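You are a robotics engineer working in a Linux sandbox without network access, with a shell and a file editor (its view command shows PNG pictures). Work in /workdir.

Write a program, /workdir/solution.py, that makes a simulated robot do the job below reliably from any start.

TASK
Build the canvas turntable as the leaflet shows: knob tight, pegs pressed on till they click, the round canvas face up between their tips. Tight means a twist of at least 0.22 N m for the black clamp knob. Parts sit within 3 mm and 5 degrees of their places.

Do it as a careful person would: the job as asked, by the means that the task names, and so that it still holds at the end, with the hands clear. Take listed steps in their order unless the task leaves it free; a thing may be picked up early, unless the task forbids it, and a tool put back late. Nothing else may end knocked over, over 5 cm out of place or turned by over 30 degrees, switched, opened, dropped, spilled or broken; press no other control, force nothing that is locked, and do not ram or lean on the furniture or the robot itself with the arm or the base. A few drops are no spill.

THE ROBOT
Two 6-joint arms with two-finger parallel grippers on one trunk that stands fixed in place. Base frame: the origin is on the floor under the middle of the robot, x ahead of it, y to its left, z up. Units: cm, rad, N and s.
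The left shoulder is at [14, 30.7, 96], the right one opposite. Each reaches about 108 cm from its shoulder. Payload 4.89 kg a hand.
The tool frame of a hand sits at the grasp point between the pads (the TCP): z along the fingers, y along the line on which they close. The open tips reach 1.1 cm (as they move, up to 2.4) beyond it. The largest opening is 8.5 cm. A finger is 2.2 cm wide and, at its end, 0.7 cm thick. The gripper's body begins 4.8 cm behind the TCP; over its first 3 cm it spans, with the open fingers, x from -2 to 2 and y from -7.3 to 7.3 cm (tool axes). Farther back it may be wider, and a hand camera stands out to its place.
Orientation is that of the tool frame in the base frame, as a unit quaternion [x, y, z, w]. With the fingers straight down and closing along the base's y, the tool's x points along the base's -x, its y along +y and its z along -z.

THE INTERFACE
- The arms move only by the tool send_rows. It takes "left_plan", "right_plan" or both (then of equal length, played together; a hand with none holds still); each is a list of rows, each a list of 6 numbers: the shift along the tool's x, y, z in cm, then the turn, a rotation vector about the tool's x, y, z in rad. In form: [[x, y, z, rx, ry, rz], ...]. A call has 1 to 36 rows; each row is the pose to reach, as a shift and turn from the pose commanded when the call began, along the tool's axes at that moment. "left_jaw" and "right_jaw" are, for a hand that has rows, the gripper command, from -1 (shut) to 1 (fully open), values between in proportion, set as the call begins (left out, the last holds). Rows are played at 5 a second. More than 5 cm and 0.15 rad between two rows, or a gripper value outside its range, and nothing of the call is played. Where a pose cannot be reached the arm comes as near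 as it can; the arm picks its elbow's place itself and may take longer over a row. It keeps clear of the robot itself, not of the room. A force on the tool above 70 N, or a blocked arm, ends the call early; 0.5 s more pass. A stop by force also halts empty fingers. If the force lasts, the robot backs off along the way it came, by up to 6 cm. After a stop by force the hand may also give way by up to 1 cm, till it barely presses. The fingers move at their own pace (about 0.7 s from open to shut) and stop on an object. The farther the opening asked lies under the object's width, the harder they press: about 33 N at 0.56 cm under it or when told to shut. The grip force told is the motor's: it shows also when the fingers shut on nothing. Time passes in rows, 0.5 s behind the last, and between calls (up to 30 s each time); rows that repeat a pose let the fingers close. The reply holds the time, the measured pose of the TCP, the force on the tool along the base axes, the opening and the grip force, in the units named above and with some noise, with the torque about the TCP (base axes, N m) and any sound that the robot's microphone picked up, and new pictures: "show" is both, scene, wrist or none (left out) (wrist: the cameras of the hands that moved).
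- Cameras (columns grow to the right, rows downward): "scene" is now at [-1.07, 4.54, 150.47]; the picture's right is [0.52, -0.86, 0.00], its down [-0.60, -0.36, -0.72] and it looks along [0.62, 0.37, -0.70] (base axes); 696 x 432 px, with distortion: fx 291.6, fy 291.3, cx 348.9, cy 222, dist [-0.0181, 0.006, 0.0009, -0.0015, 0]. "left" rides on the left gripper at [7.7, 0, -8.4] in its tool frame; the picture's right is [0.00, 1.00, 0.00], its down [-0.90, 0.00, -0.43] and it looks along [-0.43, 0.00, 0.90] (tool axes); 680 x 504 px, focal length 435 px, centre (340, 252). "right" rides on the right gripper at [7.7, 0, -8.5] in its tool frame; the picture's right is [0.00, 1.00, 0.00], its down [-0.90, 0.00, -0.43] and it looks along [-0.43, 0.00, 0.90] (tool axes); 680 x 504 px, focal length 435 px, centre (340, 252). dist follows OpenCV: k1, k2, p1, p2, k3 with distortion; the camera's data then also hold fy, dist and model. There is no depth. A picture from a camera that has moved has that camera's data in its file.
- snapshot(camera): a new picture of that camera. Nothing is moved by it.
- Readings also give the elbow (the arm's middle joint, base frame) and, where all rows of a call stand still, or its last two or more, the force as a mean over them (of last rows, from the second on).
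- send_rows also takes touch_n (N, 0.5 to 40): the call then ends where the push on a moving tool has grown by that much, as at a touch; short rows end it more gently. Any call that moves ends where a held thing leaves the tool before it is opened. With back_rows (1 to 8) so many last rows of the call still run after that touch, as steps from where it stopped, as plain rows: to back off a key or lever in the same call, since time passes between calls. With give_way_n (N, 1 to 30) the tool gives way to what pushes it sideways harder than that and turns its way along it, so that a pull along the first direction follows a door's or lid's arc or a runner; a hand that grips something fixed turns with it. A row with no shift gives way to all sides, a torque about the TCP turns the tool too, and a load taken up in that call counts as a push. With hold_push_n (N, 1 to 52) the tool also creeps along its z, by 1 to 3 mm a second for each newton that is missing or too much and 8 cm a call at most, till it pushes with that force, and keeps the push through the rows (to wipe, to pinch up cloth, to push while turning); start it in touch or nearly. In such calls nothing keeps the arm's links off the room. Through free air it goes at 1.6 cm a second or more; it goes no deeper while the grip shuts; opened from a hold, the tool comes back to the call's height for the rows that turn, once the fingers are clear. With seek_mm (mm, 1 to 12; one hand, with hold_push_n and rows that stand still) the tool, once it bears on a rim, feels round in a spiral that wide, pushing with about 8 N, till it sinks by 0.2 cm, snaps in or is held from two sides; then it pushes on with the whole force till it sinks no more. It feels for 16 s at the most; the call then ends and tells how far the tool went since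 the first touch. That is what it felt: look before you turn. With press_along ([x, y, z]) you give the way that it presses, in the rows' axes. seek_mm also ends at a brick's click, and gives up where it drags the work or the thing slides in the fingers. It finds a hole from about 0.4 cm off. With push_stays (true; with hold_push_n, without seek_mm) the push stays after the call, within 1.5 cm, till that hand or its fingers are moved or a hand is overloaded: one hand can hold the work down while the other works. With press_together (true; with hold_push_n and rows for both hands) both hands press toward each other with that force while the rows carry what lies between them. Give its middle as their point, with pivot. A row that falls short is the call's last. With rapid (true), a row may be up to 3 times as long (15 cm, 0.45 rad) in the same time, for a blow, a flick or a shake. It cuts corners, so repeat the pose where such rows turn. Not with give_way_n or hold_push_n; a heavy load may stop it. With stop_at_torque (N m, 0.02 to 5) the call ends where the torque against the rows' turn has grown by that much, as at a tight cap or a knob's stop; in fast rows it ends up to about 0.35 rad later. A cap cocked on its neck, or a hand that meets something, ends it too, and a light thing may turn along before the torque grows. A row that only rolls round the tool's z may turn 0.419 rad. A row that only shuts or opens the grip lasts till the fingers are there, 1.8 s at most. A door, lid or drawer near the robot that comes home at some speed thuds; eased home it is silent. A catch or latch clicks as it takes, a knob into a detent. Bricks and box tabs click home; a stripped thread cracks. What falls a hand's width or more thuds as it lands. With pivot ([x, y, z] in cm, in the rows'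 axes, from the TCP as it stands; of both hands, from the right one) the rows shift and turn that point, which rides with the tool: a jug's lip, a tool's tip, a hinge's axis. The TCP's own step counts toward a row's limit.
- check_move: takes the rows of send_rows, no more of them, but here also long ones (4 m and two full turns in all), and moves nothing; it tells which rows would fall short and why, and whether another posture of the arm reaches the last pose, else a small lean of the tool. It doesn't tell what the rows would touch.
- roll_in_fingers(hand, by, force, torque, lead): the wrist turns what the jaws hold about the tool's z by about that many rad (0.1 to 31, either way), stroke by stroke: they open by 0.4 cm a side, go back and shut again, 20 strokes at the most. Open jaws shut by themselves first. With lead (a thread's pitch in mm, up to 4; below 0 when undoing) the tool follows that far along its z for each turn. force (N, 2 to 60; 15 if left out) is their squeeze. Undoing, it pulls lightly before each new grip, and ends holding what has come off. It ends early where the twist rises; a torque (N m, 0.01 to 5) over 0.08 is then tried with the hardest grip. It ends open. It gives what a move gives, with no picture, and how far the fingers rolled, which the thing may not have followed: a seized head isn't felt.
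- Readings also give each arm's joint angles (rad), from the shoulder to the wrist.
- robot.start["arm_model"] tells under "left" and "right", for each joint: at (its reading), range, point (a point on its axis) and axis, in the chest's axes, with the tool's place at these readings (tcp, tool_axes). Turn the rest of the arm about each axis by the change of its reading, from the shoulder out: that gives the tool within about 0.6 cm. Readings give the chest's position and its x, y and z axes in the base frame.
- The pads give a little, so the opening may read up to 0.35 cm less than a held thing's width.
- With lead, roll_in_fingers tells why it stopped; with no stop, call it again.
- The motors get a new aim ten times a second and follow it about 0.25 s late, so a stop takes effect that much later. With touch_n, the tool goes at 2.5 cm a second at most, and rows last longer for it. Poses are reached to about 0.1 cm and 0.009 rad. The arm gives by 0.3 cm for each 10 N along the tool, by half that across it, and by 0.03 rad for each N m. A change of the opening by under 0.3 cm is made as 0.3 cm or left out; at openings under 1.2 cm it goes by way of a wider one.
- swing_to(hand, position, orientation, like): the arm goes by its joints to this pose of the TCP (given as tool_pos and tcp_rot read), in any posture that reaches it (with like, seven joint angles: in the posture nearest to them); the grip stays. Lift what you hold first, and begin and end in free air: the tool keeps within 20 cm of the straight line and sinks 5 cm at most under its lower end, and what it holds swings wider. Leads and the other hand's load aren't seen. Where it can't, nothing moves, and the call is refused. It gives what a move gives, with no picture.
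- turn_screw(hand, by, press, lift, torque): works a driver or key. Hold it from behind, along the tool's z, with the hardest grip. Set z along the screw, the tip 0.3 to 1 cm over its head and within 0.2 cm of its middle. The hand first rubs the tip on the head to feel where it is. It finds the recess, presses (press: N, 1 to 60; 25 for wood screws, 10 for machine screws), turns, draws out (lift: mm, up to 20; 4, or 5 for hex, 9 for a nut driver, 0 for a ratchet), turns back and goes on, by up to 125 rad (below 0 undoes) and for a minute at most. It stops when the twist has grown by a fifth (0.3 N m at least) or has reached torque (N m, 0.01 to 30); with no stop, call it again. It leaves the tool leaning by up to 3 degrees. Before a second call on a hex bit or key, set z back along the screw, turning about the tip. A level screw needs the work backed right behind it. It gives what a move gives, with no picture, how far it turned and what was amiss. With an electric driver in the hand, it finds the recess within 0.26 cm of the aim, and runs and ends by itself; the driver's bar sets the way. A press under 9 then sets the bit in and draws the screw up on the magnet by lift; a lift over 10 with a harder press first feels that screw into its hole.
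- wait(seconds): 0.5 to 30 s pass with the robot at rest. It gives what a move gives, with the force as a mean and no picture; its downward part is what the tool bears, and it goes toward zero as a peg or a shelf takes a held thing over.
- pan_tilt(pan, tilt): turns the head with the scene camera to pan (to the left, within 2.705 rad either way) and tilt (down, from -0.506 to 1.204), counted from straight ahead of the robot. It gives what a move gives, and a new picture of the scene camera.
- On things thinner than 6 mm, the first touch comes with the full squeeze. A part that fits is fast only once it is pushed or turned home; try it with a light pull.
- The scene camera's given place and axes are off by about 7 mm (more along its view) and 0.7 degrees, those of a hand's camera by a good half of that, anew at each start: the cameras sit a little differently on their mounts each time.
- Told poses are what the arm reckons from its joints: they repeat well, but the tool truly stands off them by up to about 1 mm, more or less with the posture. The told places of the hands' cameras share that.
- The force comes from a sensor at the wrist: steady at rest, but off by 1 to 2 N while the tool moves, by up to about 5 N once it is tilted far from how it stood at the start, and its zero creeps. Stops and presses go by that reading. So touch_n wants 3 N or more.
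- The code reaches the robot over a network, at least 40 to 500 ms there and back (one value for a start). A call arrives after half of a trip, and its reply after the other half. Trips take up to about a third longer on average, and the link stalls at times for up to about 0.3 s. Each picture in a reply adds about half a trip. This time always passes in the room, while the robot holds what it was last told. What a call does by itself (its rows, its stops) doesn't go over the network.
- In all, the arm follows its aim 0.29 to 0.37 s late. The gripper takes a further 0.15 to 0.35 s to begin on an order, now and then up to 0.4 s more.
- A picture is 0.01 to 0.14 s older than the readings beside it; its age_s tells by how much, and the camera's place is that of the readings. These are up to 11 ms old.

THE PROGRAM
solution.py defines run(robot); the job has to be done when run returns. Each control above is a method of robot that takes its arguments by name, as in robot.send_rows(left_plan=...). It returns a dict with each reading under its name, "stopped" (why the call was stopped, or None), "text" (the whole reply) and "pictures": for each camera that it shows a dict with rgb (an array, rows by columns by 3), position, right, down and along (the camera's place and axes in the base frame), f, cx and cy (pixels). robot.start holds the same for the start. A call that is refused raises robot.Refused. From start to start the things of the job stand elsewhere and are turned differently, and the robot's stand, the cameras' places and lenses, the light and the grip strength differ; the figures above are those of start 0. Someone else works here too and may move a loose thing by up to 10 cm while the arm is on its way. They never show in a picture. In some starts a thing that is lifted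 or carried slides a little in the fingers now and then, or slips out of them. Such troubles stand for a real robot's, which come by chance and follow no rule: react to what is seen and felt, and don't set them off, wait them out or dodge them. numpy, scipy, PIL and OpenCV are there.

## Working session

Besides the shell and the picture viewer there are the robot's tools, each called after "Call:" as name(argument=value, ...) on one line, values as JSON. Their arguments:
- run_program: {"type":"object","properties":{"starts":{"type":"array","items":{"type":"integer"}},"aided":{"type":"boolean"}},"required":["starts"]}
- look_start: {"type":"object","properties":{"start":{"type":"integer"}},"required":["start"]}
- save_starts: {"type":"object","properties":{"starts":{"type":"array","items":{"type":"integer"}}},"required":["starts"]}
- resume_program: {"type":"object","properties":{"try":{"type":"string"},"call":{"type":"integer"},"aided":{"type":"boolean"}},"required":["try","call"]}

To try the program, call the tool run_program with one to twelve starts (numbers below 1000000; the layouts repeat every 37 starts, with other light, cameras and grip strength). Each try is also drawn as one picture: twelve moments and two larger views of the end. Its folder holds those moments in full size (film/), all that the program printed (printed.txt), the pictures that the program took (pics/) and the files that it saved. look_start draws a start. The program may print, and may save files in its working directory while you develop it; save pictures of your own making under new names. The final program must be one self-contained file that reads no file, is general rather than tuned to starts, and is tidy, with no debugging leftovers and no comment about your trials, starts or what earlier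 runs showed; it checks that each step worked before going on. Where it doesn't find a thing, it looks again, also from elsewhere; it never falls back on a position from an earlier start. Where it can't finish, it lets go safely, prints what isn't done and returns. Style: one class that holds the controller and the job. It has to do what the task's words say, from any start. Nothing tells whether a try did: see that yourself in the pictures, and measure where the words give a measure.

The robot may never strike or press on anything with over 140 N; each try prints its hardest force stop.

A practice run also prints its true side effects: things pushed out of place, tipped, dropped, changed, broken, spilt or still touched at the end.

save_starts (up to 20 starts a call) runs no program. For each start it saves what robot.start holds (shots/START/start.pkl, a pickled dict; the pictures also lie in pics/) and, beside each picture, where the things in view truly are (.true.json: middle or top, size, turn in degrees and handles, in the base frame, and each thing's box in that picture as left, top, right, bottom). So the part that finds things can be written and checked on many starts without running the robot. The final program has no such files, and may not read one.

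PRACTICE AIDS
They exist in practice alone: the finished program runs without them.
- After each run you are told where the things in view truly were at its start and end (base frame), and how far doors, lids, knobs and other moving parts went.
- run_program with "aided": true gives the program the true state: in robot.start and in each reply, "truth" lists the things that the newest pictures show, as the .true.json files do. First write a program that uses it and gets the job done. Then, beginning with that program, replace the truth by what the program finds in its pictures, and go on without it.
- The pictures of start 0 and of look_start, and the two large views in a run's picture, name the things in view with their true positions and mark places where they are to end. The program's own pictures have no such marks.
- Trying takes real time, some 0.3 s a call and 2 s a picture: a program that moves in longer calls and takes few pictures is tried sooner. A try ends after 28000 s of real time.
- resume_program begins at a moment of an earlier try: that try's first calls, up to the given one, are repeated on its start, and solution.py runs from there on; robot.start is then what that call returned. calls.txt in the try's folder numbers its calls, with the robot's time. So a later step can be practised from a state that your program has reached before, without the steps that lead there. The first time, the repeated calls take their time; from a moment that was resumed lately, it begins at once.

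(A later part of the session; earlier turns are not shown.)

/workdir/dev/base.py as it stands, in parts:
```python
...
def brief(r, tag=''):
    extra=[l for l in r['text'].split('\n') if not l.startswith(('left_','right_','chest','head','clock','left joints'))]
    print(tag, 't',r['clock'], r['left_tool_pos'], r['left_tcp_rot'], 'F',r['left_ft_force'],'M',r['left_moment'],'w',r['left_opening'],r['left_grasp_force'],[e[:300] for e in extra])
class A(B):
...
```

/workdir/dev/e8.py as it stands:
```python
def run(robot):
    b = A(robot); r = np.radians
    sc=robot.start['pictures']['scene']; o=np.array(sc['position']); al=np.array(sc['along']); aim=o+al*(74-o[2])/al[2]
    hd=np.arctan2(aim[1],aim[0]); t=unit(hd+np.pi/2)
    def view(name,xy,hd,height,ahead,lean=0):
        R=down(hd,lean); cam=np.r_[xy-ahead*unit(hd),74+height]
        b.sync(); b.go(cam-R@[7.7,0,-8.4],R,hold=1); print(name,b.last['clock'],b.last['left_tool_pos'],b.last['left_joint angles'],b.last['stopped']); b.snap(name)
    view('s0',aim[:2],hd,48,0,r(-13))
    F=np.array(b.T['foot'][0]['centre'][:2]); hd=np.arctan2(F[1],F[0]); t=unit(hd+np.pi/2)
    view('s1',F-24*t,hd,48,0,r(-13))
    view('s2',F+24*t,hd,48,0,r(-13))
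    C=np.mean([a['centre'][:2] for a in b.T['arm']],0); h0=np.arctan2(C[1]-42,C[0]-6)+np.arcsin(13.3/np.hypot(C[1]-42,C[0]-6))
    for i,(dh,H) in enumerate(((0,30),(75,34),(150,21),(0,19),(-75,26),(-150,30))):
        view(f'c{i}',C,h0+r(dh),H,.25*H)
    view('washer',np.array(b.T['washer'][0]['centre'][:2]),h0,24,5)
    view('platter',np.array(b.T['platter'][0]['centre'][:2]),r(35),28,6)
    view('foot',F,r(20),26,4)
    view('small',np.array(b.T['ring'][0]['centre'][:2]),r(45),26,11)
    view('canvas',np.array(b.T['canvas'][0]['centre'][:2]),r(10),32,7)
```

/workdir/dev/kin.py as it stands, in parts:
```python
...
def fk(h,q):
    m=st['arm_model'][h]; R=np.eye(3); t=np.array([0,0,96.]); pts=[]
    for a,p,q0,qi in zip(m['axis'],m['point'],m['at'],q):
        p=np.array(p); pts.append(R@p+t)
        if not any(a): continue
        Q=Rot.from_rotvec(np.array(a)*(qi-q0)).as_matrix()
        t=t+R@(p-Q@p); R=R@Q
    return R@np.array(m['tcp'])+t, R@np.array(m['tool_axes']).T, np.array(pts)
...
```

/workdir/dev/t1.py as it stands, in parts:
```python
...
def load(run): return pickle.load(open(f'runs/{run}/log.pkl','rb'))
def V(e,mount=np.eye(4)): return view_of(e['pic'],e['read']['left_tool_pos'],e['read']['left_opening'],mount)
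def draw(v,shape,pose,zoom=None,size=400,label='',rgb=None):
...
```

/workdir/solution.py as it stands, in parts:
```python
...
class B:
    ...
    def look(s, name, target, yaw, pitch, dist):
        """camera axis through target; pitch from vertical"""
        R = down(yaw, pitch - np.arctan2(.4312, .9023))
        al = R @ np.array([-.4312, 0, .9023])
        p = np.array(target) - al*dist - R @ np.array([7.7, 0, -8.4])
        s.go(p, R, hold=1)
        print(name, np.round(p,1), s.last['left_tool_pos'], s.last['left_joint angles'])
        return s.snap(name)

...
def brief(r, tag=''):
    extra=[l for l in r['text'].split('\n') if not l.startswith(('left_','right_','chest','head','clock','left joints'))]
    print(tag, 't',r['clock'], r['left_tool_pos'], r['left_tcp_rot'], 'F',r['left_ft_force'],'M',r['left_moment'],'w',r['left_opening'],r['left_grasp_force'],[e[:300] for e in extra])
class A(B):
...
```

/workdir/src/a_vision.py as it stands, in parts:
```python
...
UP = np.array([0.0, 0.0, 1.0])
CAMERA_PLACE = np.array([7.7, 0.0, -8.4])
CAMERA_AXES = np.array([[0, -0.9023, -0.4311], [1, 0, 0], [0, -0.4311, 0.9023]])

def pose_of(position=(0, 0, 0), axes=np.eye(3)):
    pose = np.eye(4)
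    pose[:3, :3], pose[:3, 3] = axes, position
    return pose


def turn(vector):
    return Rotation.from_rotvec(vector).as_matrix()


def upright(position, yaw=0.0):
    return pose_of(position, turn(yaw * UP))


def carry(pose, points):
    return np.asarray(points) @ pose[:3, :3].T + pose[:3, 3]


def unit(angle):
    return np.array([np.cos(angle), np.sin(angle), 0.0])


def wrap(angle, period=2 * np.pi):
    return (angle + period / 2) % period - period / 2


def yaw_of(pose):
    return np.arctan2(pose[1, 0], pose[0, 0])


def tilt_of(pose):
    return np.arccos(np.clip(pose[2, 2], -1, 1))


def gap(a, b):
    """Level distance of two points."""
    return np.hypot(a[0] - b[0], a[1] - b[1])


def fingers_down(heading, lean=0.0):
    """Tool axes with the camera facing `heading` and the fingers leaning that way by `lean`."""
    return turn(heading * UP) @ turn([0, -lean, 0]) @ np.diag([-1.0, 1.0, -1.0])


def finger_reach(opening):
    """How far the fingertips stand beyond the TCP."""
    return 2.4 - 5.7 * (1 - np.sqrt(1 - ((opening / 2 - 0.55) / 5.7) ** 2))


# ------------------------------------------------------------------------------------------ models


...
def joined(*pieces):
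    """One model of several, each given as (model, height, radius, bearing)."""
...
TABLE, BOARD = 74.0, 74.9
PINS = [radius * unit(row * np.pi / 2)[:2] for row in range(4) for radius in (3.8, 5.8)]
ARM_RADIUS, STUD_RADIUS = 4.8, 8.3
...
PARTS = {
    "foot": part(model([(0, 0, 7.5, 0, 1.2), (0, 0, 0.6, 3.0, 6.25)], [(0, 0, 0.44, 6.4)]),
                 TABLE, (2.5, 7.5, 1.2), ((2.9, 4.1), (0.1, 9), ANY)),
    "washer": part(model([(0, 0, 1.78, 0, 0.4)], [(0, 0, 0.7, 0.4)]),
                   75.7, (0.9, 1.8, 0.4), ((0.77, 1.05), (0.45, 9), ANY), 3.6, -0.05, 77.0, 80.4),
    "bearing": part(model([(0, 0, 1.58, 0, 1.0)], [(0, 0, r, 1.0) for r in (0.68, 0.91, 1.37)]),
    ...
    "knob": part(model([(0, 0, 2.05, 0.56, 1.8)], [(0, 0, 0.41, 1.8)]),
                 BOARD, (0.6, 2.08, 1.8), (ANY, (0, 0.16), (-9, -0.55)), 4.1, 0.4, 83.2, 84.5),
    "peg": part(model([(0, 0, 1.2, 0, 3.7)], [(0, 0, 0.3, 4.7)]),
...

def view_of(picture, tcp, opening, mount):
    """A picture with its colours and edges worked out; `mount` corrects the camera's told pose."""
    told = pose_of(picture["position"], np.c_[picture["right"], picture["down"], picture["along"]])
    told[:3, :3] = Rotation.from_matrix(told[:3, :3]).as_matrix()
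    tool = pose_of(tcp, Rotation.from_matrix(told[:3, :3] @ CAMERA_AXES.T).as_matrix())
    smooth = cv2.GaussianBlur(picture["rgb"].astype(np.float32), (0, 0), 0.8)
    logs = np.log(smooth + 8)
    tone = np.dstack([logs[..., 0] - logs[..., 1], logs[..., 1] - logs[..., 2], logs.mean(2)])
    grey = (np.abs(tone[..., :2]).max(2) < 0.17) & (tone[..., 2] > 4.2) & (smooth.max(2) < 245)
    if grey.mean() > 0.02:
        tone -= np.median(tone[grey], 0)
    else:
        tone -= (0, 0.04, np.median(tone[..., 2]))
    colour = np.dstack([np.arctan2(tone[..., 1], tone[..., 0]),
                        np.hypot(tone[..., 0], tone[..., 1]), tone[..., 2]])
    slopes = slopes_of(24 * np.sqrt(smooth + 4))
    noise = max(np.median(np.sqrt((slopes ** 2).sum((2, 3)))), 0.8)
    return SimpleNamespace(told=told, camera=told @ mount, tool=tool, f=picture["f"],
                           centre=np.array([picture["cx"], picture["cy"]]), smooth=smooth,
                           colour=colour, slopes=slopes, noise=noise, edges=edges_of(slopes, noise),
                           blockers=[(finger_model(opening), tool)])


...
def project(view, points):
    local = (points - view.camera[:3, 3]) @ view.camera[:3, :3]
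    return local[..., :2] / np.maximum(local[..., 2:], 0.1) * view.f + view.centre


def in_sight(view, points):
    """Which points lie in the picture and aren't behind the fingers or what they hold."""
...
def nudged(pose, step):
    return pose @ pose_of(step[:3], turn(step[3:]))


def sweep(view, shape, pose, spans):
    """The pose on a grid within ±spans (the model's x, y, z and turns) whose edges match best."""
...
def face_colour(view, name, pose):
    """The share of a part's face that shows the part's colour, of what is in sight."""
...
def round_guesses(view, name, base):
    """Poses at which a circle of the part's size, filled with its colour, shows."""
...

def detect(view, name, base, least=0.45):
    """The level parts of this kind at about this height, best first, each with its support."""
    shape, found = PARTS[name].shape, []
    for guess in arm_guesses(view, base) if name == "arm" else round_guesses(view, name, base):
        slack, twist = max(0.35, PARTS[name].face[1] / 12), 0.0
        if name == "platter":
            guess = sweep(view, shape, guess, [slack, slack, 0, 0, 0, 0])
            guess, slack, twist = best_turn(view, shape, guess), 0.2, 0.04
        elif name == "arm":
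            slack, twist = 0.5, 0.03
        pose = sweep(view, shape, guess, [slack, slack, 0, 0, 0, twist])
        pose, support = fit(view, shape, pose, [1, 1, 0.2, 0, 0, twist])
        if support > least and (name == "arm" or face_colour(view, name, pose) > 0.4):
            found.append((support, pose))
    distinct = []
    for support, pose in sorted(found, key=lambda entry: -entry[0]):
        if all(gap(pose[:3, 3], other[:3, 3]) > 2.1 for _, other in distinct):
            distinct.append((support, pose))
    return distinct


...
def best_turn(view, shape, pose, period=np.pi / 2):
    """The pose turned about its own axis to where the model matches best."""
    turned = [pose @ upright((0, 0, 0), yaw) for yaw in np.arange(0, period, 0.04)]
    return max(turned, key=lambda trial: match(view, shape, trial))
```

View /workdir/v.png

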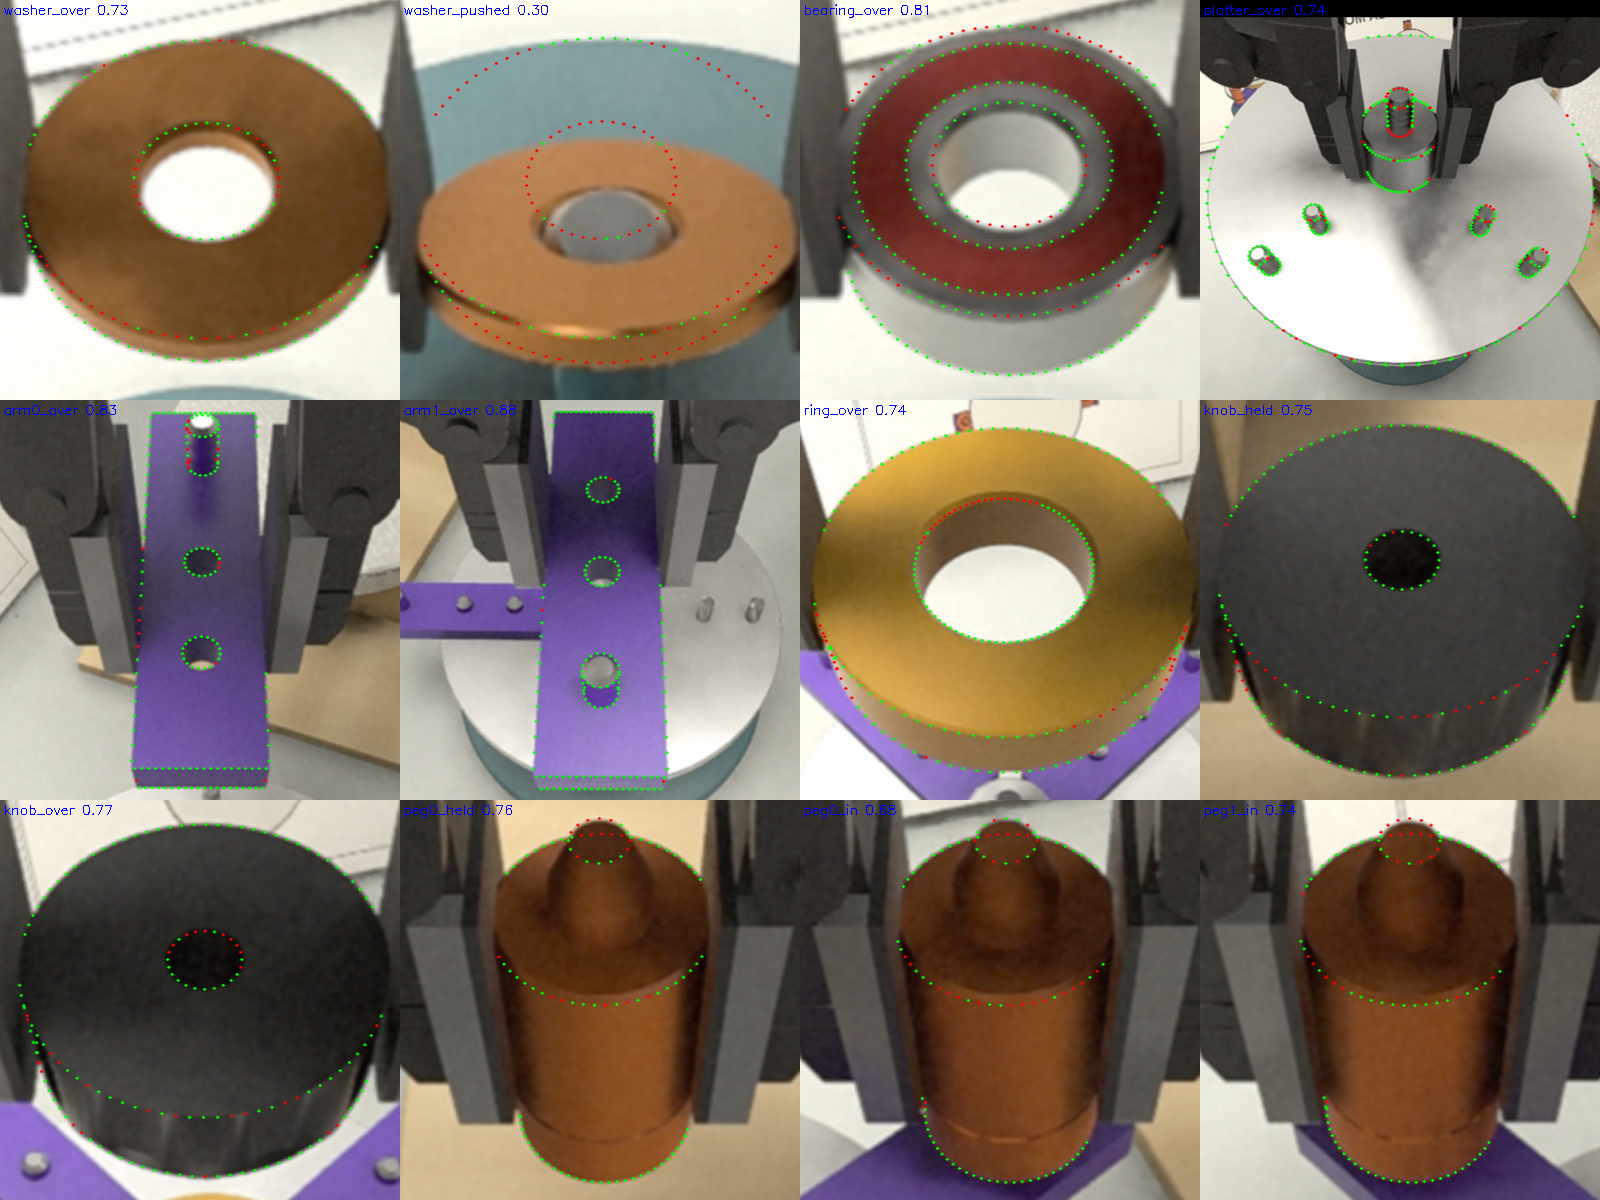

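```bash
cd /workdir; python3 - <<'E'
s=open('src/a_vision.py').read()
old=s[s.index("def view_of("):s.index("    smooth = cv2.GaussianBlur(picture")]
new='''def told_camera(picture):
    axes = np.c_[picture["right"], picture["down"], picture["along"]]
    return pose_of(picture["position"], Rotation.from_matrix(axes).as_matrix())


def view_of(picture, bracket, mount, opening):
    """A picture with its colours and edges worked out.

    bracket: the camera's told pose on the tool; mount: its true pose, seen from the told one.
    """
    told = told_camera(picture)
    tool = told @ np.linalg.inv(bracket)
'''
s=s.replace(old,new)
s=s.replace("CAMERA_AXES = np.array([[0, -0.9023, -0.4311], [1, 0, 0], [0, -0.4311, 0.9023]])","CAMERA_AXES = Rotation.from_euler(\"YZ\", [-0.4458, np.pi / 2]).as_matrix()")
open('src/a_vision.py','w').write(s)
import sys; sys.path.insert(0,'src')
from a_vision import *
print(CAMERA_AXES)
import pickle
for i in range(0,37,6):
    st=pickle.load(open(f'shots/{i}/start.pkl','rb')); T=pose_of(st['left_tool_pos'],Rotation.from_quat(st['left_tcp_rot']).as_matrix())
    b=np.linalg.inv(T)@told_camera(st['pictures']['left']); print(b[:3,3].round(3),Rotation.from_matrix(CAMERA_AXES.T@b[:3,:3]).as_rotvec().round(4))
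print(st['arm_model']['left']['point'],st['arm_model']['left']['range'],st['arm_model']['right']['point'][0])
E
grep -v "^   truth" runs/008_start0/printed.txt | cut -c1-200 | grep -E "^(turn|creep|push|regrip)" | head -30; grep -h heard -r runs/009_start0/printed.txt | cut -c1-220 | head -3; cut -c1-200 runs/011_start0/printed.txt | grep -v truth
```

```text
[[ 1.66533454e-16 -9.02266010e-01 -4.31179831e-01]
 [ 1.00000000e+00  1.66533454e-16  0.00000000e+00]
 [ 8.32667268e-17 -4.31179831e-01  9.02266010e-01]]
[ 7.74 -0.12 -8.32] [-0.      0.0018 -0.0011]
[ 7.75  -0.137 -8.33 ] [ 0.0023  0.0002 -0.0012]
[ 7.797 -0.027 -8.364] [ 0.0005  0.0004 -0.0005]
[ 7.81  -0.016 -8.34 ] [ 0.0011  0.0014 -0.0007]
[ 7.69 -0.14 -8.33] [0.0003 0.001  0.0002]
[ 7.6   0.15 -8.33] [0.0007 0.     0.0014]
[ 7.56  0.08 -8.33] [0.0014 0.0006 0.0009]
[[6.0, 42.0, 0.0], [12.7, 29.94, 0.0], [12.7, 29.94, 0.0], [-7.22, 33.85, 39.57], [26.54, 52.61, 32.86], [32.71, 41.51, 32.86], [41.45, 46.37, 22.86]] [[-2.96706, 2.96706], [-1.65806, 1.95477], [0.0, 0.0], [0.03491, 2.86234], [-1.15192, 4.76475], [-2.96706, 2.96706], [-3.05433, 3.05433]] [6.0, -42.0, 0.0]
push (seat 86.70) t 366.6 [68.94, 50.52, 86.55] [1.0, -0.001, 0.001, 0.0] F [-1.5, -1.3, 6.4] M [0.18, 0.04, 0.02] w 4.19 32.4 []
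turn0 t 371.6 [68.94, 50.54, 86.43] [0.915, 0.404, 0.0, -0.001] F [-1.0, -1.3, 6.0] M [0.06, 0.02, 0.05] w 4.19 32.7 []
regrip t 380.5 [68.93, 50.51, 86.17] [1.0, 0.002, 0.0, 0.001] F [-0.2, 0.0, -0.4] M [0.05, -0.04, 0.01] w 4.06 33.0 []
turn1 t 385.6 [68.91, 50.54, 86.05] [0.916, 0.402, -0.001, 0.0] F [0.3, -0.2, -0.4] M [0.02, -0.02, 0.05] w 4.06 32.6 []
regrip t 394.7 [68.91, 50.53, 86.08] [1.0, 0.001, 0.001, 0.001] F [0.1, -0.4, -0.7] M [0.06, 0.01, 0.0] w 4.16 33.0 []
turn2 t 398.6 [68.9, 50.54, 85.99] [0.916, 0.4, 0.0, 0.001] F [0.1, -0.4, -0.4] M [0.04, -0.01, 0.03] w 4.16 32.7 []
regrip t 407.5 [68.89, 50.53, 86.0] [1.0, 0.001, 0.001, 0.001] F [0.2, -1.0, -0.7] M [0.13, 0.0, 0.01] w 4.16 33.1 []
turn3 t 411.4 [68.92, 50.53, 85.88] [0.916, 0.401, 0.001, 0.001] F [-0.4, -0.5, 1.8] M [0.08, -0.04, 0.03] w 4.16 32.3 []
regrip t 420.4 [68.91, 50.51, 85.83] [1.0, 0.002, 0.001, -0.002] F [-0.1, -0.1, -0.2] M [0.03, -0.03, 0.0] w 4.13 32.8 []
turn4 t 425.1 [68.9, 50.54, 85.72] [0.915, 0.404, 0.0, -0.001] F [0.1, -0.4, -0.7] M [0.06, 0.02, 0.04] w 4.13 32.7 []
regrip t 433.9 [68.9, 50.54, 85.74] [1.0, 0.0, -0.001, 0.001] F [-0.6, -0.4, -0.5] M [0.06, -0.1, 0.01] w 4.16 32.2 []
turn5 t 442.1 [68.89, 50.52, 85.6] [0.903, 0.429, 0.0, 0.001] F [0.0, -0.5, -0.7] M [0.07, 0.0, 0.04] w 4.16 32.3 []
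regrip t 450.9 [68.9, 50.52, 85.62] [1.0, 0.002, 0.0, 0.001] F [0.2, -0.4, -1.3] M [0.07, 0.02, 0.01] w 4.06 33.3 []
turn6 t 458.7 [68.89, 50.52, 85.55] [0.767, 0.641, -0.001, 0.0] F [-0.7, -0.3, -0.4] M [0.09, -0.01, -0.11] w 4.06 32.3 ['stopped in row 35 (left hand): the torque grew by the amount asked; the comman
creep t 461.4 [68.89, 50.51, 85.54] [0.78, 0.626, 0.0, 0.001] F [-0.2, -0.5, -0.6] M [0.12, 0.01, 0.0] w 4.06 32.3 []
creep t 463.4 [68.89, 50.5, 85.54] [0.792, 0.611, -0.001, -0.001] F [1.0, -0.7, -0.7] M [0.07, 0.08, 0.1] w 4.06 32.6 []
creep t 465.5 [68.89, 50.5, 85.54] [0.805, 0.593, 0.0, -0.001] F [0.6, -0.6, -0.9] M [0.06, 0.04, 0.13] w 4.06 32.8 []
creep t 467.7 [68.89, 50.5, 85.54] [0.818, 0.575, -0.001, 0.0] F [-0.1, -0.9, -0.5] M [0.11, -0.03, 0.14] w 4.06 33.3 []
creep t 469.8 [68.89, 50.5, 85.54] [0.831, 0.556, -0.001, 0.001] F [-0.2, -0.5, -0.4] M [0.04, -0.08, 0.17] w 4.06 32.7 []
creep t 471.9 [68.89, 50.5, 85.54] [0.843, 0.537, -0.001, 0.001] F [0.3, -0.7, -0.8] M [0.05, 0.0, 0.2] w 4.06 33.3 []
creep t 473.9 [68.89, 50.5, 85.54] [0.854, 0.52, -0.001, 0.0] F [0.2, -0.4, -0.8] M [0.01, -0.04, 0.22] w 4.06 32.4 []
creep t 475.9 [68.9, 50.49, 85.54] [0.867, 0.499, -0.001, 0.0] F [0.3, -1.1, -1.0] M [0.12, -0.02, 0.27] w 4.06 32.6 []
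push 20 t 528.1 [76.35, 46.52, 85.05] [-0.175, 0.985, 0.001, 0.004] F [1.7, -1.7, 19.1] M [0.17, 0.12, -0.01] w 2.4 33.3 ['heard: snap']
push 35 t 572.0 [72.79, 58.06, 84.98] [-0.171, 0.985, 0.003, 0.007] F [-0.7, -0.7, 33.3] M [-0.06, 0.08, -0.02] w 2.4 32.6 ['heard: snap']
push 35 t 612.7 [61.49, 54.63, 84.89] [-0.175, 0.984, 0.001, 0.004] F [-10.8, 3.9, 32.4] M [-0.02, -0.03, -0.05] w 2.4 33.1 ['heard: snap']
[-0.117, 0.161, 0.0, 1.662, 1.824, 1.567, 0.229]
swing t 675.8 [77.08, 25.78, 97.94] [0.733, -0.342, 0.251, -0.532] F [0.1, -1.4, -0.5] M [0.07, -0.09, 0.12] w 3.65 0.0 []
[0.305, 0.737, 0.0, 1.185, -0.19, -2.498, -1.119]
pre t 682.3 [79.33, 27.71, 79.95] [0.735, -0.341, 0.248, -0.531] F [0.0, -1.9, 0.0] M [0.02, -0.03, 0.17] w 3.65 0.0 []
in t 686.1 [83.11, 30.99, 79.9] [0.735, -0.341, 0.248, -0.531] F [-0.4, -1.5, -0.2] M [0.03, -0.07, 0.1] w 3.65 0.0 []
shut t 689.1 [83.14, 30.96, 80.04] [0.731, -0.34, 0.249, -0.536] F [-0.6, -1.9, 2.6] M [0.41, -0.41, 0.1] w 2.43 33.1 []
lift t 693.1 [83.1, 30.97, 83.2] [0.644, -0.299, 0.295, -0.639] F [-0.1, -0.7, -1.9] M [0.02, -0.13, 0.01] w 1.57 32.5 []
up t 696.8 [83.16, 31.04, 96.17] [0.642, -0.299, 0.296, -0.641] F [-0.6, -1.1, -1.9] M [0.01, -0.12, 0.03] w 1.57 32.3 []
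off [0.12163808 0.0484584  6.89296424]
over t 700.5 [62.53, 47.73, 96.0] [-0.597, 0.378, -0.377, 0.598] F [0.1, -1.3, -2.4] M [0.03, -0.21, 0.14] w 1.57 32.9 []
[-0.26, 0.213, 0.0, 2.292, 0.934, -1.754, -1.573]
set t 707.8 [62.65, 47.74, 86.7] [-0.595, 0.378, -0.383, 0.597] F [0.0, -1.0, -0.2] M [0.18, -0.3, 0.14] w 1.57 33.2 ["stopped in row 10 (left hand): the force on the tool changed by as much as was as
open t 710.6 [62.61, 47.72, 86.68] [0.599, -0.38, 0.381, -0.593] F [0.3, -1.1, -0.9] M [-0.01, -0.15, 0.12] w 2.75 0.1 []
back t 713.9 [57.14, 45.16, 86.76] [0.599, -0.38, 0.381, -0.593] F [0.2, -1.3, -1.0] M [0.03, -0.13, 0.14] w 2.75 0.0 []
swing t 721.5 [63.93, 48.49, 101.97] [-0.173, 0.985, -0.001, 0.0] F [-0.3, -0.6, -1.0] M [0.08, -0.06, -0.02] w 2.75 0.0 []
```

```bash
cd /workdir; python3 - <<'E'
s=open('src/a_vision.py').read()
s=s.replace('''PINS = [radius * unit(row * np.pi / 2)[:2] for row in range(4) for radius in (3.8, 5.8)]''','''ROWS = np.pi / 4 + np.pi / 2 * np.arange(4)
PINS = [radius * unit(row)[:2] for row in ROWS for radius in (3.8, 5.8)]''')
s=s.replace("4.1, 0.4, 83.2, 84.5)","4.1, 0.5, 84.0, 84.5)")
s=s.replace("def detect(view, name, base, least=0.45):","def detect(view, name, base, least=0.55):")
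s=s.replace('''# ------------------------------------------------------------------------------------------ models
''','''def raised(pose, height):
    return pose_of(pose[:3, 3] + height * UP, pose[:3, :3])


def stretch(start, goal, step=4.0, swing=0.0):
    """Poses along the line from start to goal, which first turn by `swing` about the vertical."""
    shift, axes = goal[:3, 3] - start[:3, 3], start[:3, :3]
    rest = Rotation.from_matrix((turn(swing * UP) @ axes).T @ goal[:3, :3]).as_rotvec()
    count = np.ceil(max(np.linalg.norm(shift) / step, (abs(swing) + np.linalg.norm(rest)) / 0.135))
    return [pose_of(start[:3, 3] + s * shift, turn(s * swing * UP) @ axes @ turn(s * rest))
            for s in np.arange(1, count + 1) / max(count, 1)]


def viewpoint(point, heading, height, ahead, lean=0.0):
    """The tool pose that puts the camera `height` above a point and `ahead` behind it."""
    axes = fingers_down(heading, lean)
    return pose_of(point + height * UP - ahead * unit(heading) - axes @ CAMERA_PLACE, axes)


# ------------------------------------------------------------------------------------------ models
''')
open('src/a_vision.py','w').write(s)
E
cat > src/b_job.py <<'E'


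def camera_mount(views):
    """The camera's true pose as seen from its told one, from several views of the laid-out arms."""
    marks = np.array([[x, y, 0.8] for x in (-2.5, 4.0) for y in (-0.8, 0.8)])
    rest, mount, error = PARTS["arm"].rest, np.eye(4), np.inf
    for _ in range(2):
        arms, sightings = [], []
        for view in views:
            view.camera = view.told @ mount
            for _, pose in detect(view, "arm", rest):
                same = [i for i, arm in enumerate(arms) if gap(arm[:3, 3], pose[:3, 3]) < 1.6
                        and abs(wrap(yaw_of(arm) - yaw_of(pose))) < 0.1]
                if not same:
                    arms.append(pose)
                sightings.append((view, (same or [len(arms) - 1])[0],
                                  project(view, carry(pose, marks))))
        if len(sightings) < len(arms) + len(views):
            break

        def misses(values):
            terms = [values[:3] / 2, values[3:6] / 0.035]
            for view, index, pixels in sightings:
                view.camera = view.told @ nudged(np.eye(4), values[:6])
                x, y, yaw = values[6 + 3 * index:9 + 3 * index]
                terms.append((project(view, carry(upright((x, y, rest), yaw), marks)) - pixels).ravel())
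            return np.concatenate(terms)

        guess = np.r_[np.zeros(6), np.ravel([(*arm[:2, 3], yaw_of(arm)) for arm in arms])]
        solved = least_squares(misses, guess, loss="soft_l1", f_scale=0.4, x_scale="jac")
        mount, error = nudged(np.eye(4), solved.x[:6]), np.median(np.abs(solved.fun[6:]))
    return mount, error


# --------------------------------------------------------------------------------------------- job

STEPS = ("washer", "bearing", "platter") + 4 * ("arm",) + ("ring", "knob") + 4 * ("peg",) + ("canvas",)
KNOB_TWIST, KNOB_HEIGHT, THREAD_PITCH = 0.34, 83.2, 0.125
STILL = [0.0] * 6


class TurntableBuilder:
    """Moves the two arms, keeps track of what the camera has seen, and builds the turntable."""

    def __init__(self, robot):
        self.robot = robot
        self.tools, self.clicked = {}, False
        self.take(robot.start)
        told = told_camera(robot.start["pictures"]["left"])
        self.bracket = pose_of((told[:3, 3] - self.tool[:3, 3]) @ told[:3, :3] @ CAMERA_AXES.T,
                               CAMERA_AXES)
        self.mount = np.eye(4)
        self.bases = {hand: np.array(robot.start["arm_model"][hand]["point"][0], float)
                      for hand in self.tools}
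        self.to_do = list(STEPS)
        self.loose = {name: [] for name in STEPS}
        self.stand = None
        self.pieces = [("foot", 0.0, 0.0, 0.0)]
        self.held = None
        self.steadying = False
        self.rack_heading = None

    # Moving

    @property
    def tool(self):
        return self.tools["left"]

    def take(self, reply):
        """Notes the readings of a reply."""
        self.reading = reply
        self.clicked |= any(line.startswith("heard") and ("snap" in line or "click" in line)
                            for line in reply["text"].splitlines())
        for hand in ("left", "right"):
            self.tools[hand] = pose_of(reply[hand + "_tool_pos"],
                                       Rotation.from_quat(reply[hand + "_tcp_rot"]).as_matrix())

    def send(self, rows, hand="left", opening=None, **options):
        """Plays rows; tells whether the call was stopped."""
        options[hand + "_plan"] = [[float(value) for value in row] for row in rows]
        if opening is not None:
            options[hand + "_jaw"] = float(np.clip(opening / 4.25 - 1, -1, 1))
        self.take(self.robot.send_rows(**options))
        return bool(self.reading["stopped"])

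    def play(self, path, hand="left", opening=None, **options):
        """Takes a hand through the poses in as few calls as may be; tells whether it was stopped."""
        while path:
            back, rows = np.linalg.inv(self.tools[hand]), []
            while path and len(rows) < 36 and (not rows or np.linalg.norm(rows[-1][3:]) < 2.9):
                step, path = back @ path[0], path[1:]
                rotation = Rotation.from_matrix(step[:3, :3]).as_rotvec()
                rows.append(np.r_[step[:3, 3], rotation * (np.linalg.norm(rotation) > 1e-4)])
            if self.send(rows, hand, opening, **options):
                return True
        return False

    def move(self, goal, step=4.0, hand="left", opening=None, **options):
        """A straight move that comes to rest at its goal; tells whether it was stopped."""
        path = stretch(self.tools[hand], goal, step) + [goal] * 2
        return self.play(path, hand, opening, **options)

    def set_opening(self, opening, hand="left"):
        self.send([STILL], hand, opening)

    def easy_heading(self, point):
        """The heading at which the left wrist is in the middle of its range over this point."""
        x, y = point[:2] - self.bases["left"][:2]
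        return np.arctan2(y, x) + np.arcsin(13.3 / max(np.hypot(x, y), 20))

    def wrist_turn(self, point, heading):
        return wrap(heading - self.easy_heading(point))

    def travel(self, goal, opening=None):
        """Goes over everything to a fingers-down pose, the way round that the wrist allows."""
        for _ in range(3):
            start = self.tool
            lowest = -(self.held.grip[2, 3] + 0.5) if self.held else -2.4
            level = max(81.8, self.top_height()) + 2.2 - min(lowest, -2.4)
            if gap(start[:3, 3], goal[:3, 3]) < 1.0:
                level = min(level, max(start[2, 3], goal[2, 3]))
            joints = self.reading["left_joint angles"]
            now = joints[6] - joints[0]
            now += wrap(yaw_of(start) + np.pi - now)
            then = self.easy_heading(goal[:3, 3]) + self.wrist_turn(goal[:3, 3], yaw_of(goal) + np.pi)
            up, over = (raised(pose, max(level - pose[2, 3], 0)) for pose in (start, goal))
            path = stretch(start, up, 3) + stretch(up, over, 4, then - now) + stretch(over, goal, 3)
            self.play(path + [goal] * 2, opening=opening)
            if np.linalg.norm(self.tool[:3, 3] - goal[:3, 3]) < 0.4:
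                return

    def swing(self, goal, posture):
        self.take(self.robot.swing_to(
            hand="left", position=goal[:3, 3].tolist(), like=posture,
            orientation=Rotation.from_matrix(goal[:3, :3]).as_quat().tolist()))

    def push(self, force, rows=5, **options):
        """Presses straight down with this force."""
        down = (-UP @ self.tool[:3, :3]).tolist()
        self.send([STILL] * rows, hold_push_n=force, press_along=down, **options)

    def ease_off(self):
        """Takes away the push that the arm's spring still holds."""
        force = self.reading["left_ft_force"][2]
        if force > 4:
            self.play([raised(self.tool, 0.028 * force)] * 2)

    def park_right_hand(self):
        goal = pose_of(self.bases["right"] + (36, 20, 108), fingers_down(0))
        self.move(goal, hand="right")

    # Seeing

    def look(self):
        picture = self.robot.snapshot(camera="left")["pictures"]["left"]
        view = view_of(picture, self.bracket, self.mount, self.reading["left_opening"])
        self.tools["left"] = view.tool
        return view

    def built(self, pieces=None):
        """The model of the turntable so far, in the frame of its stand."""
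        return joined(*((PARTS[name].shape, *place) for name, *place in pieces or self.pieces))

    def has(self, name):
        return sum(piece[0] == name for piece in self.pieces)

    def top_height(self):
        return TABLE + max(post[4] for post in self.built().posts) + (1.0 if self.has("peg") else 0.2)

    def in_work_zone(self, pose):
        """Whether this lies beside or before the foot, and not toward the leaflet behind it."""
        foot = self.stand[:3, 3]
        outward = unit(np.arctan2(foot[1], foot[0]))
        return (pose[:3, 3] - foot) @ outward < 19 and gap(pose[:3, 3], foot) < 56

    def record(self, view, wanted=None):
        """Brings the places of the loose parts up to date with a picture."""
        view.blockers.append((self.built(), self.stand))
        for name in set(self.to_do):
            part = PARTS[name]
            if wanted and name != wanted and part.face[1] > 5:
                continue
            heights = {part.rest, BOARD, TABLE} if name == wanted else {part.rest}
            found = sorted((entry for height in heights for entry in detect(view, name, height)),
                           key=lambda entry: -entry[0])
            circle = np.array([(part.face[1] + 3 * (name == "arm")) * unit(angle) + part.face[2] * UP
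                               for angle in np.arange(0, 6.28, 0.4)])
            unseen = [pose for pose in self.loose[name] if not in_sight(view, carry(pose, circle)).all()]
            places = []
            for pose in [pose for _, pose in found if self.in_work_zone(pose)] + unseen:
                if all(gap(pose[:3, 3], other[:3, 3]) > 2.1 for other in places):
                    places.append(pose)
            self.loose[name] = places
        view.blockers.pop()

    def overlook(self, point):
        """A picture from high above a point of the table."""
        heading = np.arctan2(point[1], point[0])
        self.travel(viewpoint(np.r_[point[:2], TABLE], heading, 46, 5, -0.2), opening=8.5)
        return self.look()

    def spots_round(self, point):
        """Spots over the table, beside a point and before it, as the robot sees it."""
        outward = np.arctan2(point[1], point[0])
        return [point + ahead * unit(outward) + aside * unit(outward + np.pi / 2) for ahead, aside in
                ((-2, -22), (-2, 24), (0, 0), (-14, 0), (-12, -36), (-12, 36), (8, 14), (6, -12))]

    def find_foot(self):
        """Looks for the foot where the head faces the table, and round there."""
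        scene = self.robot.start["pictures"]["scene"]
        eye, along = np.asarray(scene["position"]), np.asarray(scene["along"])
        aim = eye + along * (TABLE - eye[2]) / along[2]
        aim[:2] *= min(1, 80 / np.hypot(*aim[:2]))
        for spot in [aim] + self.spots_round(aim):
            found = detect(self.overlook(spot), "foot", TABLE)
            if found:
                self.stand = upright(np.r_[found[0][1][:2, 3], TABLE])
                return
        raise RuntimeError("the foot isn't to be seen")

    def survey(self):
        """Finds all parts from above, and calibrates the camera on the arms."""
        views = []
        for spot in self.spots_round(self.stand[:3, 3]):
            views.append(self.overlook(spot))
            self.record(views[-1])
            if all(len(places) >= STEPS.count(name) for name, places in self.loose.items()):
                break
        if len(self.loose["arm"]) < 2 or not self.loose["peg"] or not self.loose["canvas"]:
            raise RuntimeError("the parts aren't to be seen")
        self.calibrate()
        for view in views:
            view.camera = view.told @ self.mount
            self.record(view)
        pegs = np.median([pose[:3, 3] for pose in self.loose["peg"]], 0)
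        x, y, _ = self.loose["canvas"][0][:3, 3] - pegs
        self.rack_heading = np.arctan2(y, x)

    def calibrate(self):
        middle = np.median([pose[:3, 3] for pose in self.loose["arm"]], 0)
        for attempt in range(2):
            views = []
            for swing, height, aside in ((0, 30, -9), (1.3, 32, 0), (2.5, 21, 0), (0.2, 17, 0),
                                         (-1.3, 24, 0), (-2.5, 30, -9)):
                heading = self.easy_heading(middle) + swing - 0.2 * attempt
                point = middle + aside * unit(heading + np.pi / 2)
                self.travel(viewpoint(point, heading, height, 0.27 * height))
                views.append(self.look())
            self.mount, error = camera_mount(views)
            if error < 0.8:
                return
        raise RuntimeError("the hand camera can't be calibrated")

    def follow(self, view, wide=False):
        """Measures where the turntable stands and how its platter is turned; tells whether it could."""
        spins = self.has("platter")
        shape = self.built(self.pieces[3:] if spins else None)
        twist = 0.1 if spins else 0.0
        guesses = [self.stand]
        if wide:
            name = "platter" if spins else "foot"
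            height = PARTS[name].seat or TABLE
            guesses += [upright(np.r_[guess[:2, 3], TABLE], yaw_of(self.stand))
                        for guess in round_guesses(view, name, height)[:3]]
        best, support = None, 0.55
        for guess in guesses:
            if wide and spins:
                guess = best_turn(view, shape, sweep(view, shape, guess, [0.6, 0.6, 0, 0, 0, 0]),
                                  2 * np.pi if self.has("arm") else np.pi / 2)
            pose = sweep(view, shape, guess, [0.7 - 4 * twist] * 2 + [0, 0, 0, twist])
            pose, share = fit(view, shape, pose, [1, 1, 0, 0, 0, twist])
            if share > support:
                best, support = pose, share
        if best is not None:
            self.stand = best
        return best is not None

    def look_at_turntable(self, heading, aim=(0, 0, 0)):
        """Looks at the turntable, and at the held part; gives the picture once the platter rests."""
        height = 22 if self.has("platter") else 20
        ahead = -0.3 if self.held and self.held.name == "platter" else 5
        for attempt in range(6):
            point = carry(self.stand, 0.5 * np.asarray(aim))
            point[2] = 81.2 if self.has("platter") else 78.4
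            if attempt in (2, 4):
                self.travel(viewpoint(point, heading + 0.3 * attempt - 0.9, 40, 2 * ahead - 1))
            else:
                self.travel(viewpoint(point, heading, height, ahead))
            view, before = self.look(), self.stand
            if self.held and not self.measure_grip(view):
                return view
            if self.follow(view) or self.follow(view, wide=True):
                if (attempt not in (2, 4) and gap(before[:3, 3], self.stand[:3, 3]) < 1.5
                        and abs(wrap(yaw_of(before) - yaw_of(self.stand))) < 0.04):
                    return view
        raise RuntimeError("the turntable isn't to be seen at rest")

    def measure_grip(self, view):
        """Measures how the held part sits between the fingers; tells whether it is still there."""
        held = self.held
        part, expected = PARTS[held.name], view.tool @ held.grip
        if abs(self.reading["left_opening"] - part.width) > 0.5:
            self.held = None
            return False
        twist = 0.02 if held.name in ("arm", "platter") else 0.0
        free = [0.5, 0.2, 0.5, 0.01, 0.1, twist]
        if held.name == "canvas":
            pose = sweep(view, part.shape, expected, [1.0, 1.5, 0.1, 0, 0, 0])
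            pose, support = fit(view, part.shape, pose, [1, 1, 0.1, 0.02, 0.02, 0])
        else:
            pose = sweep(view, part.shape, expected, [0.4, 0.2, 0, 0, 0, 0])
            pose, support = fit(view, part.shape, pose, [0.5, 0.2, 0, 0, 0, twist])
            for tilts in ([0.0], np.linspace(-0.6, 0.6, 13)):
                for tilt in tilts:
                    trial = nudged(expected, np.array([0, 0, 0, 0, tilt, 0]))
                    trial = sweep(view, part.shape, trial, [1.2, 0, 0.9, 0, 0, 0])
                    trial, share = fit(view, part.shape, trial, free)
                    if share - 0.06 > support:
                        pose, support = trial, share - 0.06
                if support > 0.6:
                    break
        if support > 0.4:
            held.grip = np.linalg.inv(view.tool) @ pose
        held.sure = support > 0.4
        view.blockers.append((part.shape, view.tool @ held.grip))
        return True

    # Picking up

    def find(self, name):
        """Looks at a loose part from close by, searching for it if it isn't where it was seen."""
        part = PARTS[name]
        height, ahead = (29, 6.5) if part.face[1] > 5 else (21, 5.5)
        spots = []
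        for _ in range(14):
            if self.loose[name]:
                pose = min(self.loose[name], key=lambda pose: gap(pose[:3, 3], self.stand[:3, 3]))
                point = pose[:3, 3]
                self.travel(viewpoint(point, self.grip_heading(name, pose), height, ahead),
                            opening=min(part.width + 1.4, 8.5) if name != "canvas" else 8.5)
                view = self.look()
                self.loose[name] = [other for other in self.loose[name] if other is not pose]
                remembered = list(self.loose[name])
                self.record(view, name)
                for other in self.loose[name]:
                    if gap(other[:3, 3], point) < 2 and all(other is not old for old in remembered):
                        return self.settled(view, name, other)
                spots = spots or [point] + self.spots_round(self.stand[:3, 3])
            else:
                spots = spots or self.spots_round(self.stand[:3, 3])
                self.record(self.overlook(spots.pop(0)), name)
        raise RuntimeError(f"the {name} isn't to be found lying flat")

    def settled(self, view, name, pose):
        """The pose measured again at the height at which the part must be resting."""
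        part = PARTS[name]
        height = min((part.rest, BOARD, TABLE), key=lambda z: abs(z - pose[2, 3]))
        eye = view.camera[:3, 3]
        point = eye + (pose[:3, 3] - eye) * (height - eye[2]) / (pose[2, 3] - eye[2])
        twist = 0.05 if name in ("arm", "platter") else 0.0
        return fit(view, part.shape, upright(point, yaw_of(pose)), [1, 1, 0, 0, 0, twist])[0]

    def grip_heading(self, name, pose):
        """The heading at which the open fingers keep best clear of the things round a part."""
        part, point = PARTS[name], pose[:3, 3]
        if name in ("arm", "platter"):
            options = yaw_of(pose) + np.arange(0, 6.28, np.pi if name == "arm" else np.pi / 2)
        else:
            options = self.easy_heading(point) + np.arange(-1.5, 1.51, 0.25)
        things = [(*other[:2, 3], PARTS[kind].face[1], other[2, 3] + PARTS[kind].face[2] + 1)
                  for kind, places in self.loose.items() for other in places
                  if gap(other[:3, 3], point) > 2]
        things.append((*self.stand[:2, 3], 9.9 if self.has("arm") else 7.5,
                       self.top_height() if self.has("platter") else 76.5))
        half = part.width / 2 + 0.7
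        body = np.array([(x, side * (half + out), part.grip + z) for x in (-1.1, 1.1) for side in (-1, 1)
                         for out, z in ((0.8, 0), (1.5, 1.5), (2.4, 3.2), (3.6, 5), (4.5, 7))])

        def worth(heading):
            points, wrist = carry(upright(point, heading), body), abs(self.wrist_turn(point, heading))
            room = min([gap(p, thing) - thing[2] for p in points for thing in things if p[2] < thing[3]]
                       + [2.0])
            return room - 0.3 * wrist - 10 * (wrist > 2.75)

        return max(options, key=worth)

    def pick(self, name):
        """Takes a loose part between the fingers, from above; tells whether it is held."""
        part, pose = PARTS[name], self.find(name)
        heading = self.grip_heading(name, pose)
        if name != "arm":
            pose = upright(pose[:3, 3], heading)
        tips = max(part.grip, 0.08) if pose[2, 3] < BOARD + 0.1 else part.grip
        height = tips + finger_reach(part.width)
        hover = max(part.face[2] + 1.2 - tips, 3.5) + 1.5 * (name == "peg")
        self.travel(pose_of(pose[:3, 3] + (height + hover) * UP, fingers_down(heading)))
        view = self.look()
        twist = 0.03 if name in ("arm", "platter") else 0.0
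        pose = sweep(view, part.shape, pose, [0.3, 0.3, 0, 0, 0, 0])
        pose, support = fit(view, part.shape, pose, [1, 1, 0, 0, 0, twist])
        if support < 0.45:
            return False
        goal = pose_of(pose[:3, 3] + height * UP, self.tool[:3, :3])
        if self.move(goal, 0.5, touch_n=5):
            blocked = self.tool[2, 3] > goal[2, 3] + 0.35
            self.move(raised(self.tool, hover if blocked else 0.1))
            if blocked:
                return False
        self.set_opening(0)
        grip = np.linalg.inv(self.tool) @ pose
        grip[1, 3] = 0
        self.held = SimpleNamespace(name=name, grip=grip, source=pose, sure=False)
        self.move(raised(self.tool, 4), 1.0)
        if self.measure_grip(self.look()) and self.held.sure:
            self.loose[name] = [other for other in self.loose[name] if gap(other[:3, 3], pose[:3, 3]) > 2]
            return True
        self.put_back()
        return False

    def put_back(self):
        """Sets whatever is held down where it came from, and lifts the hand clear."""
        if self.held:
            goal = self.held.source @ np.linalg.inv(self.held.grip)
            self.travel(raised(goal, 4))
            self.move(raised(goal, -0.2), 0.3, touch_n=4)
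            self.loose[self.held.name].append(self.held.source)
            self.set_opening(PARTS[self.held.name].width + 1.4)
            self.held = None
        self.move(raised(self.tool, 6))

    # Putting on

    def next_piece(self, name):
        """Where the next part of this kind belongs: (name, height, radius, bearing) on the stand."""
        radius = {"arm": ARM_RADIUS, "peg": STUD_RADIUS}.get(name, 0.0)
        bearing = 0.0
        if radius:
            taken = [piece[3] for piece in self.pieces if piece[0] == name]
            rows = [row for row in ROWS if row not in taken]
            bearing = rows[0]
            if name == "arm":
                back = np.pi * (self.held.grip[0, 0] > 0)
                bearing = min(rows, key=lambda row: abs(self.wrist_turn(
                    self.stand[:3, 3], yaw_of(self.stand) + row + back)))
        return name, PARTS[name].seat - TABLE, radius, bearing

    def place_of(self, piece):
        """A piece's pose; a round part is turned to the gap between two arms that faces the robot."""
        name, height, radius, bearing = piece
        point, yaw = carry(self.stand, radius * unit(bearing) + height * UP), yaw_of(self.stand)
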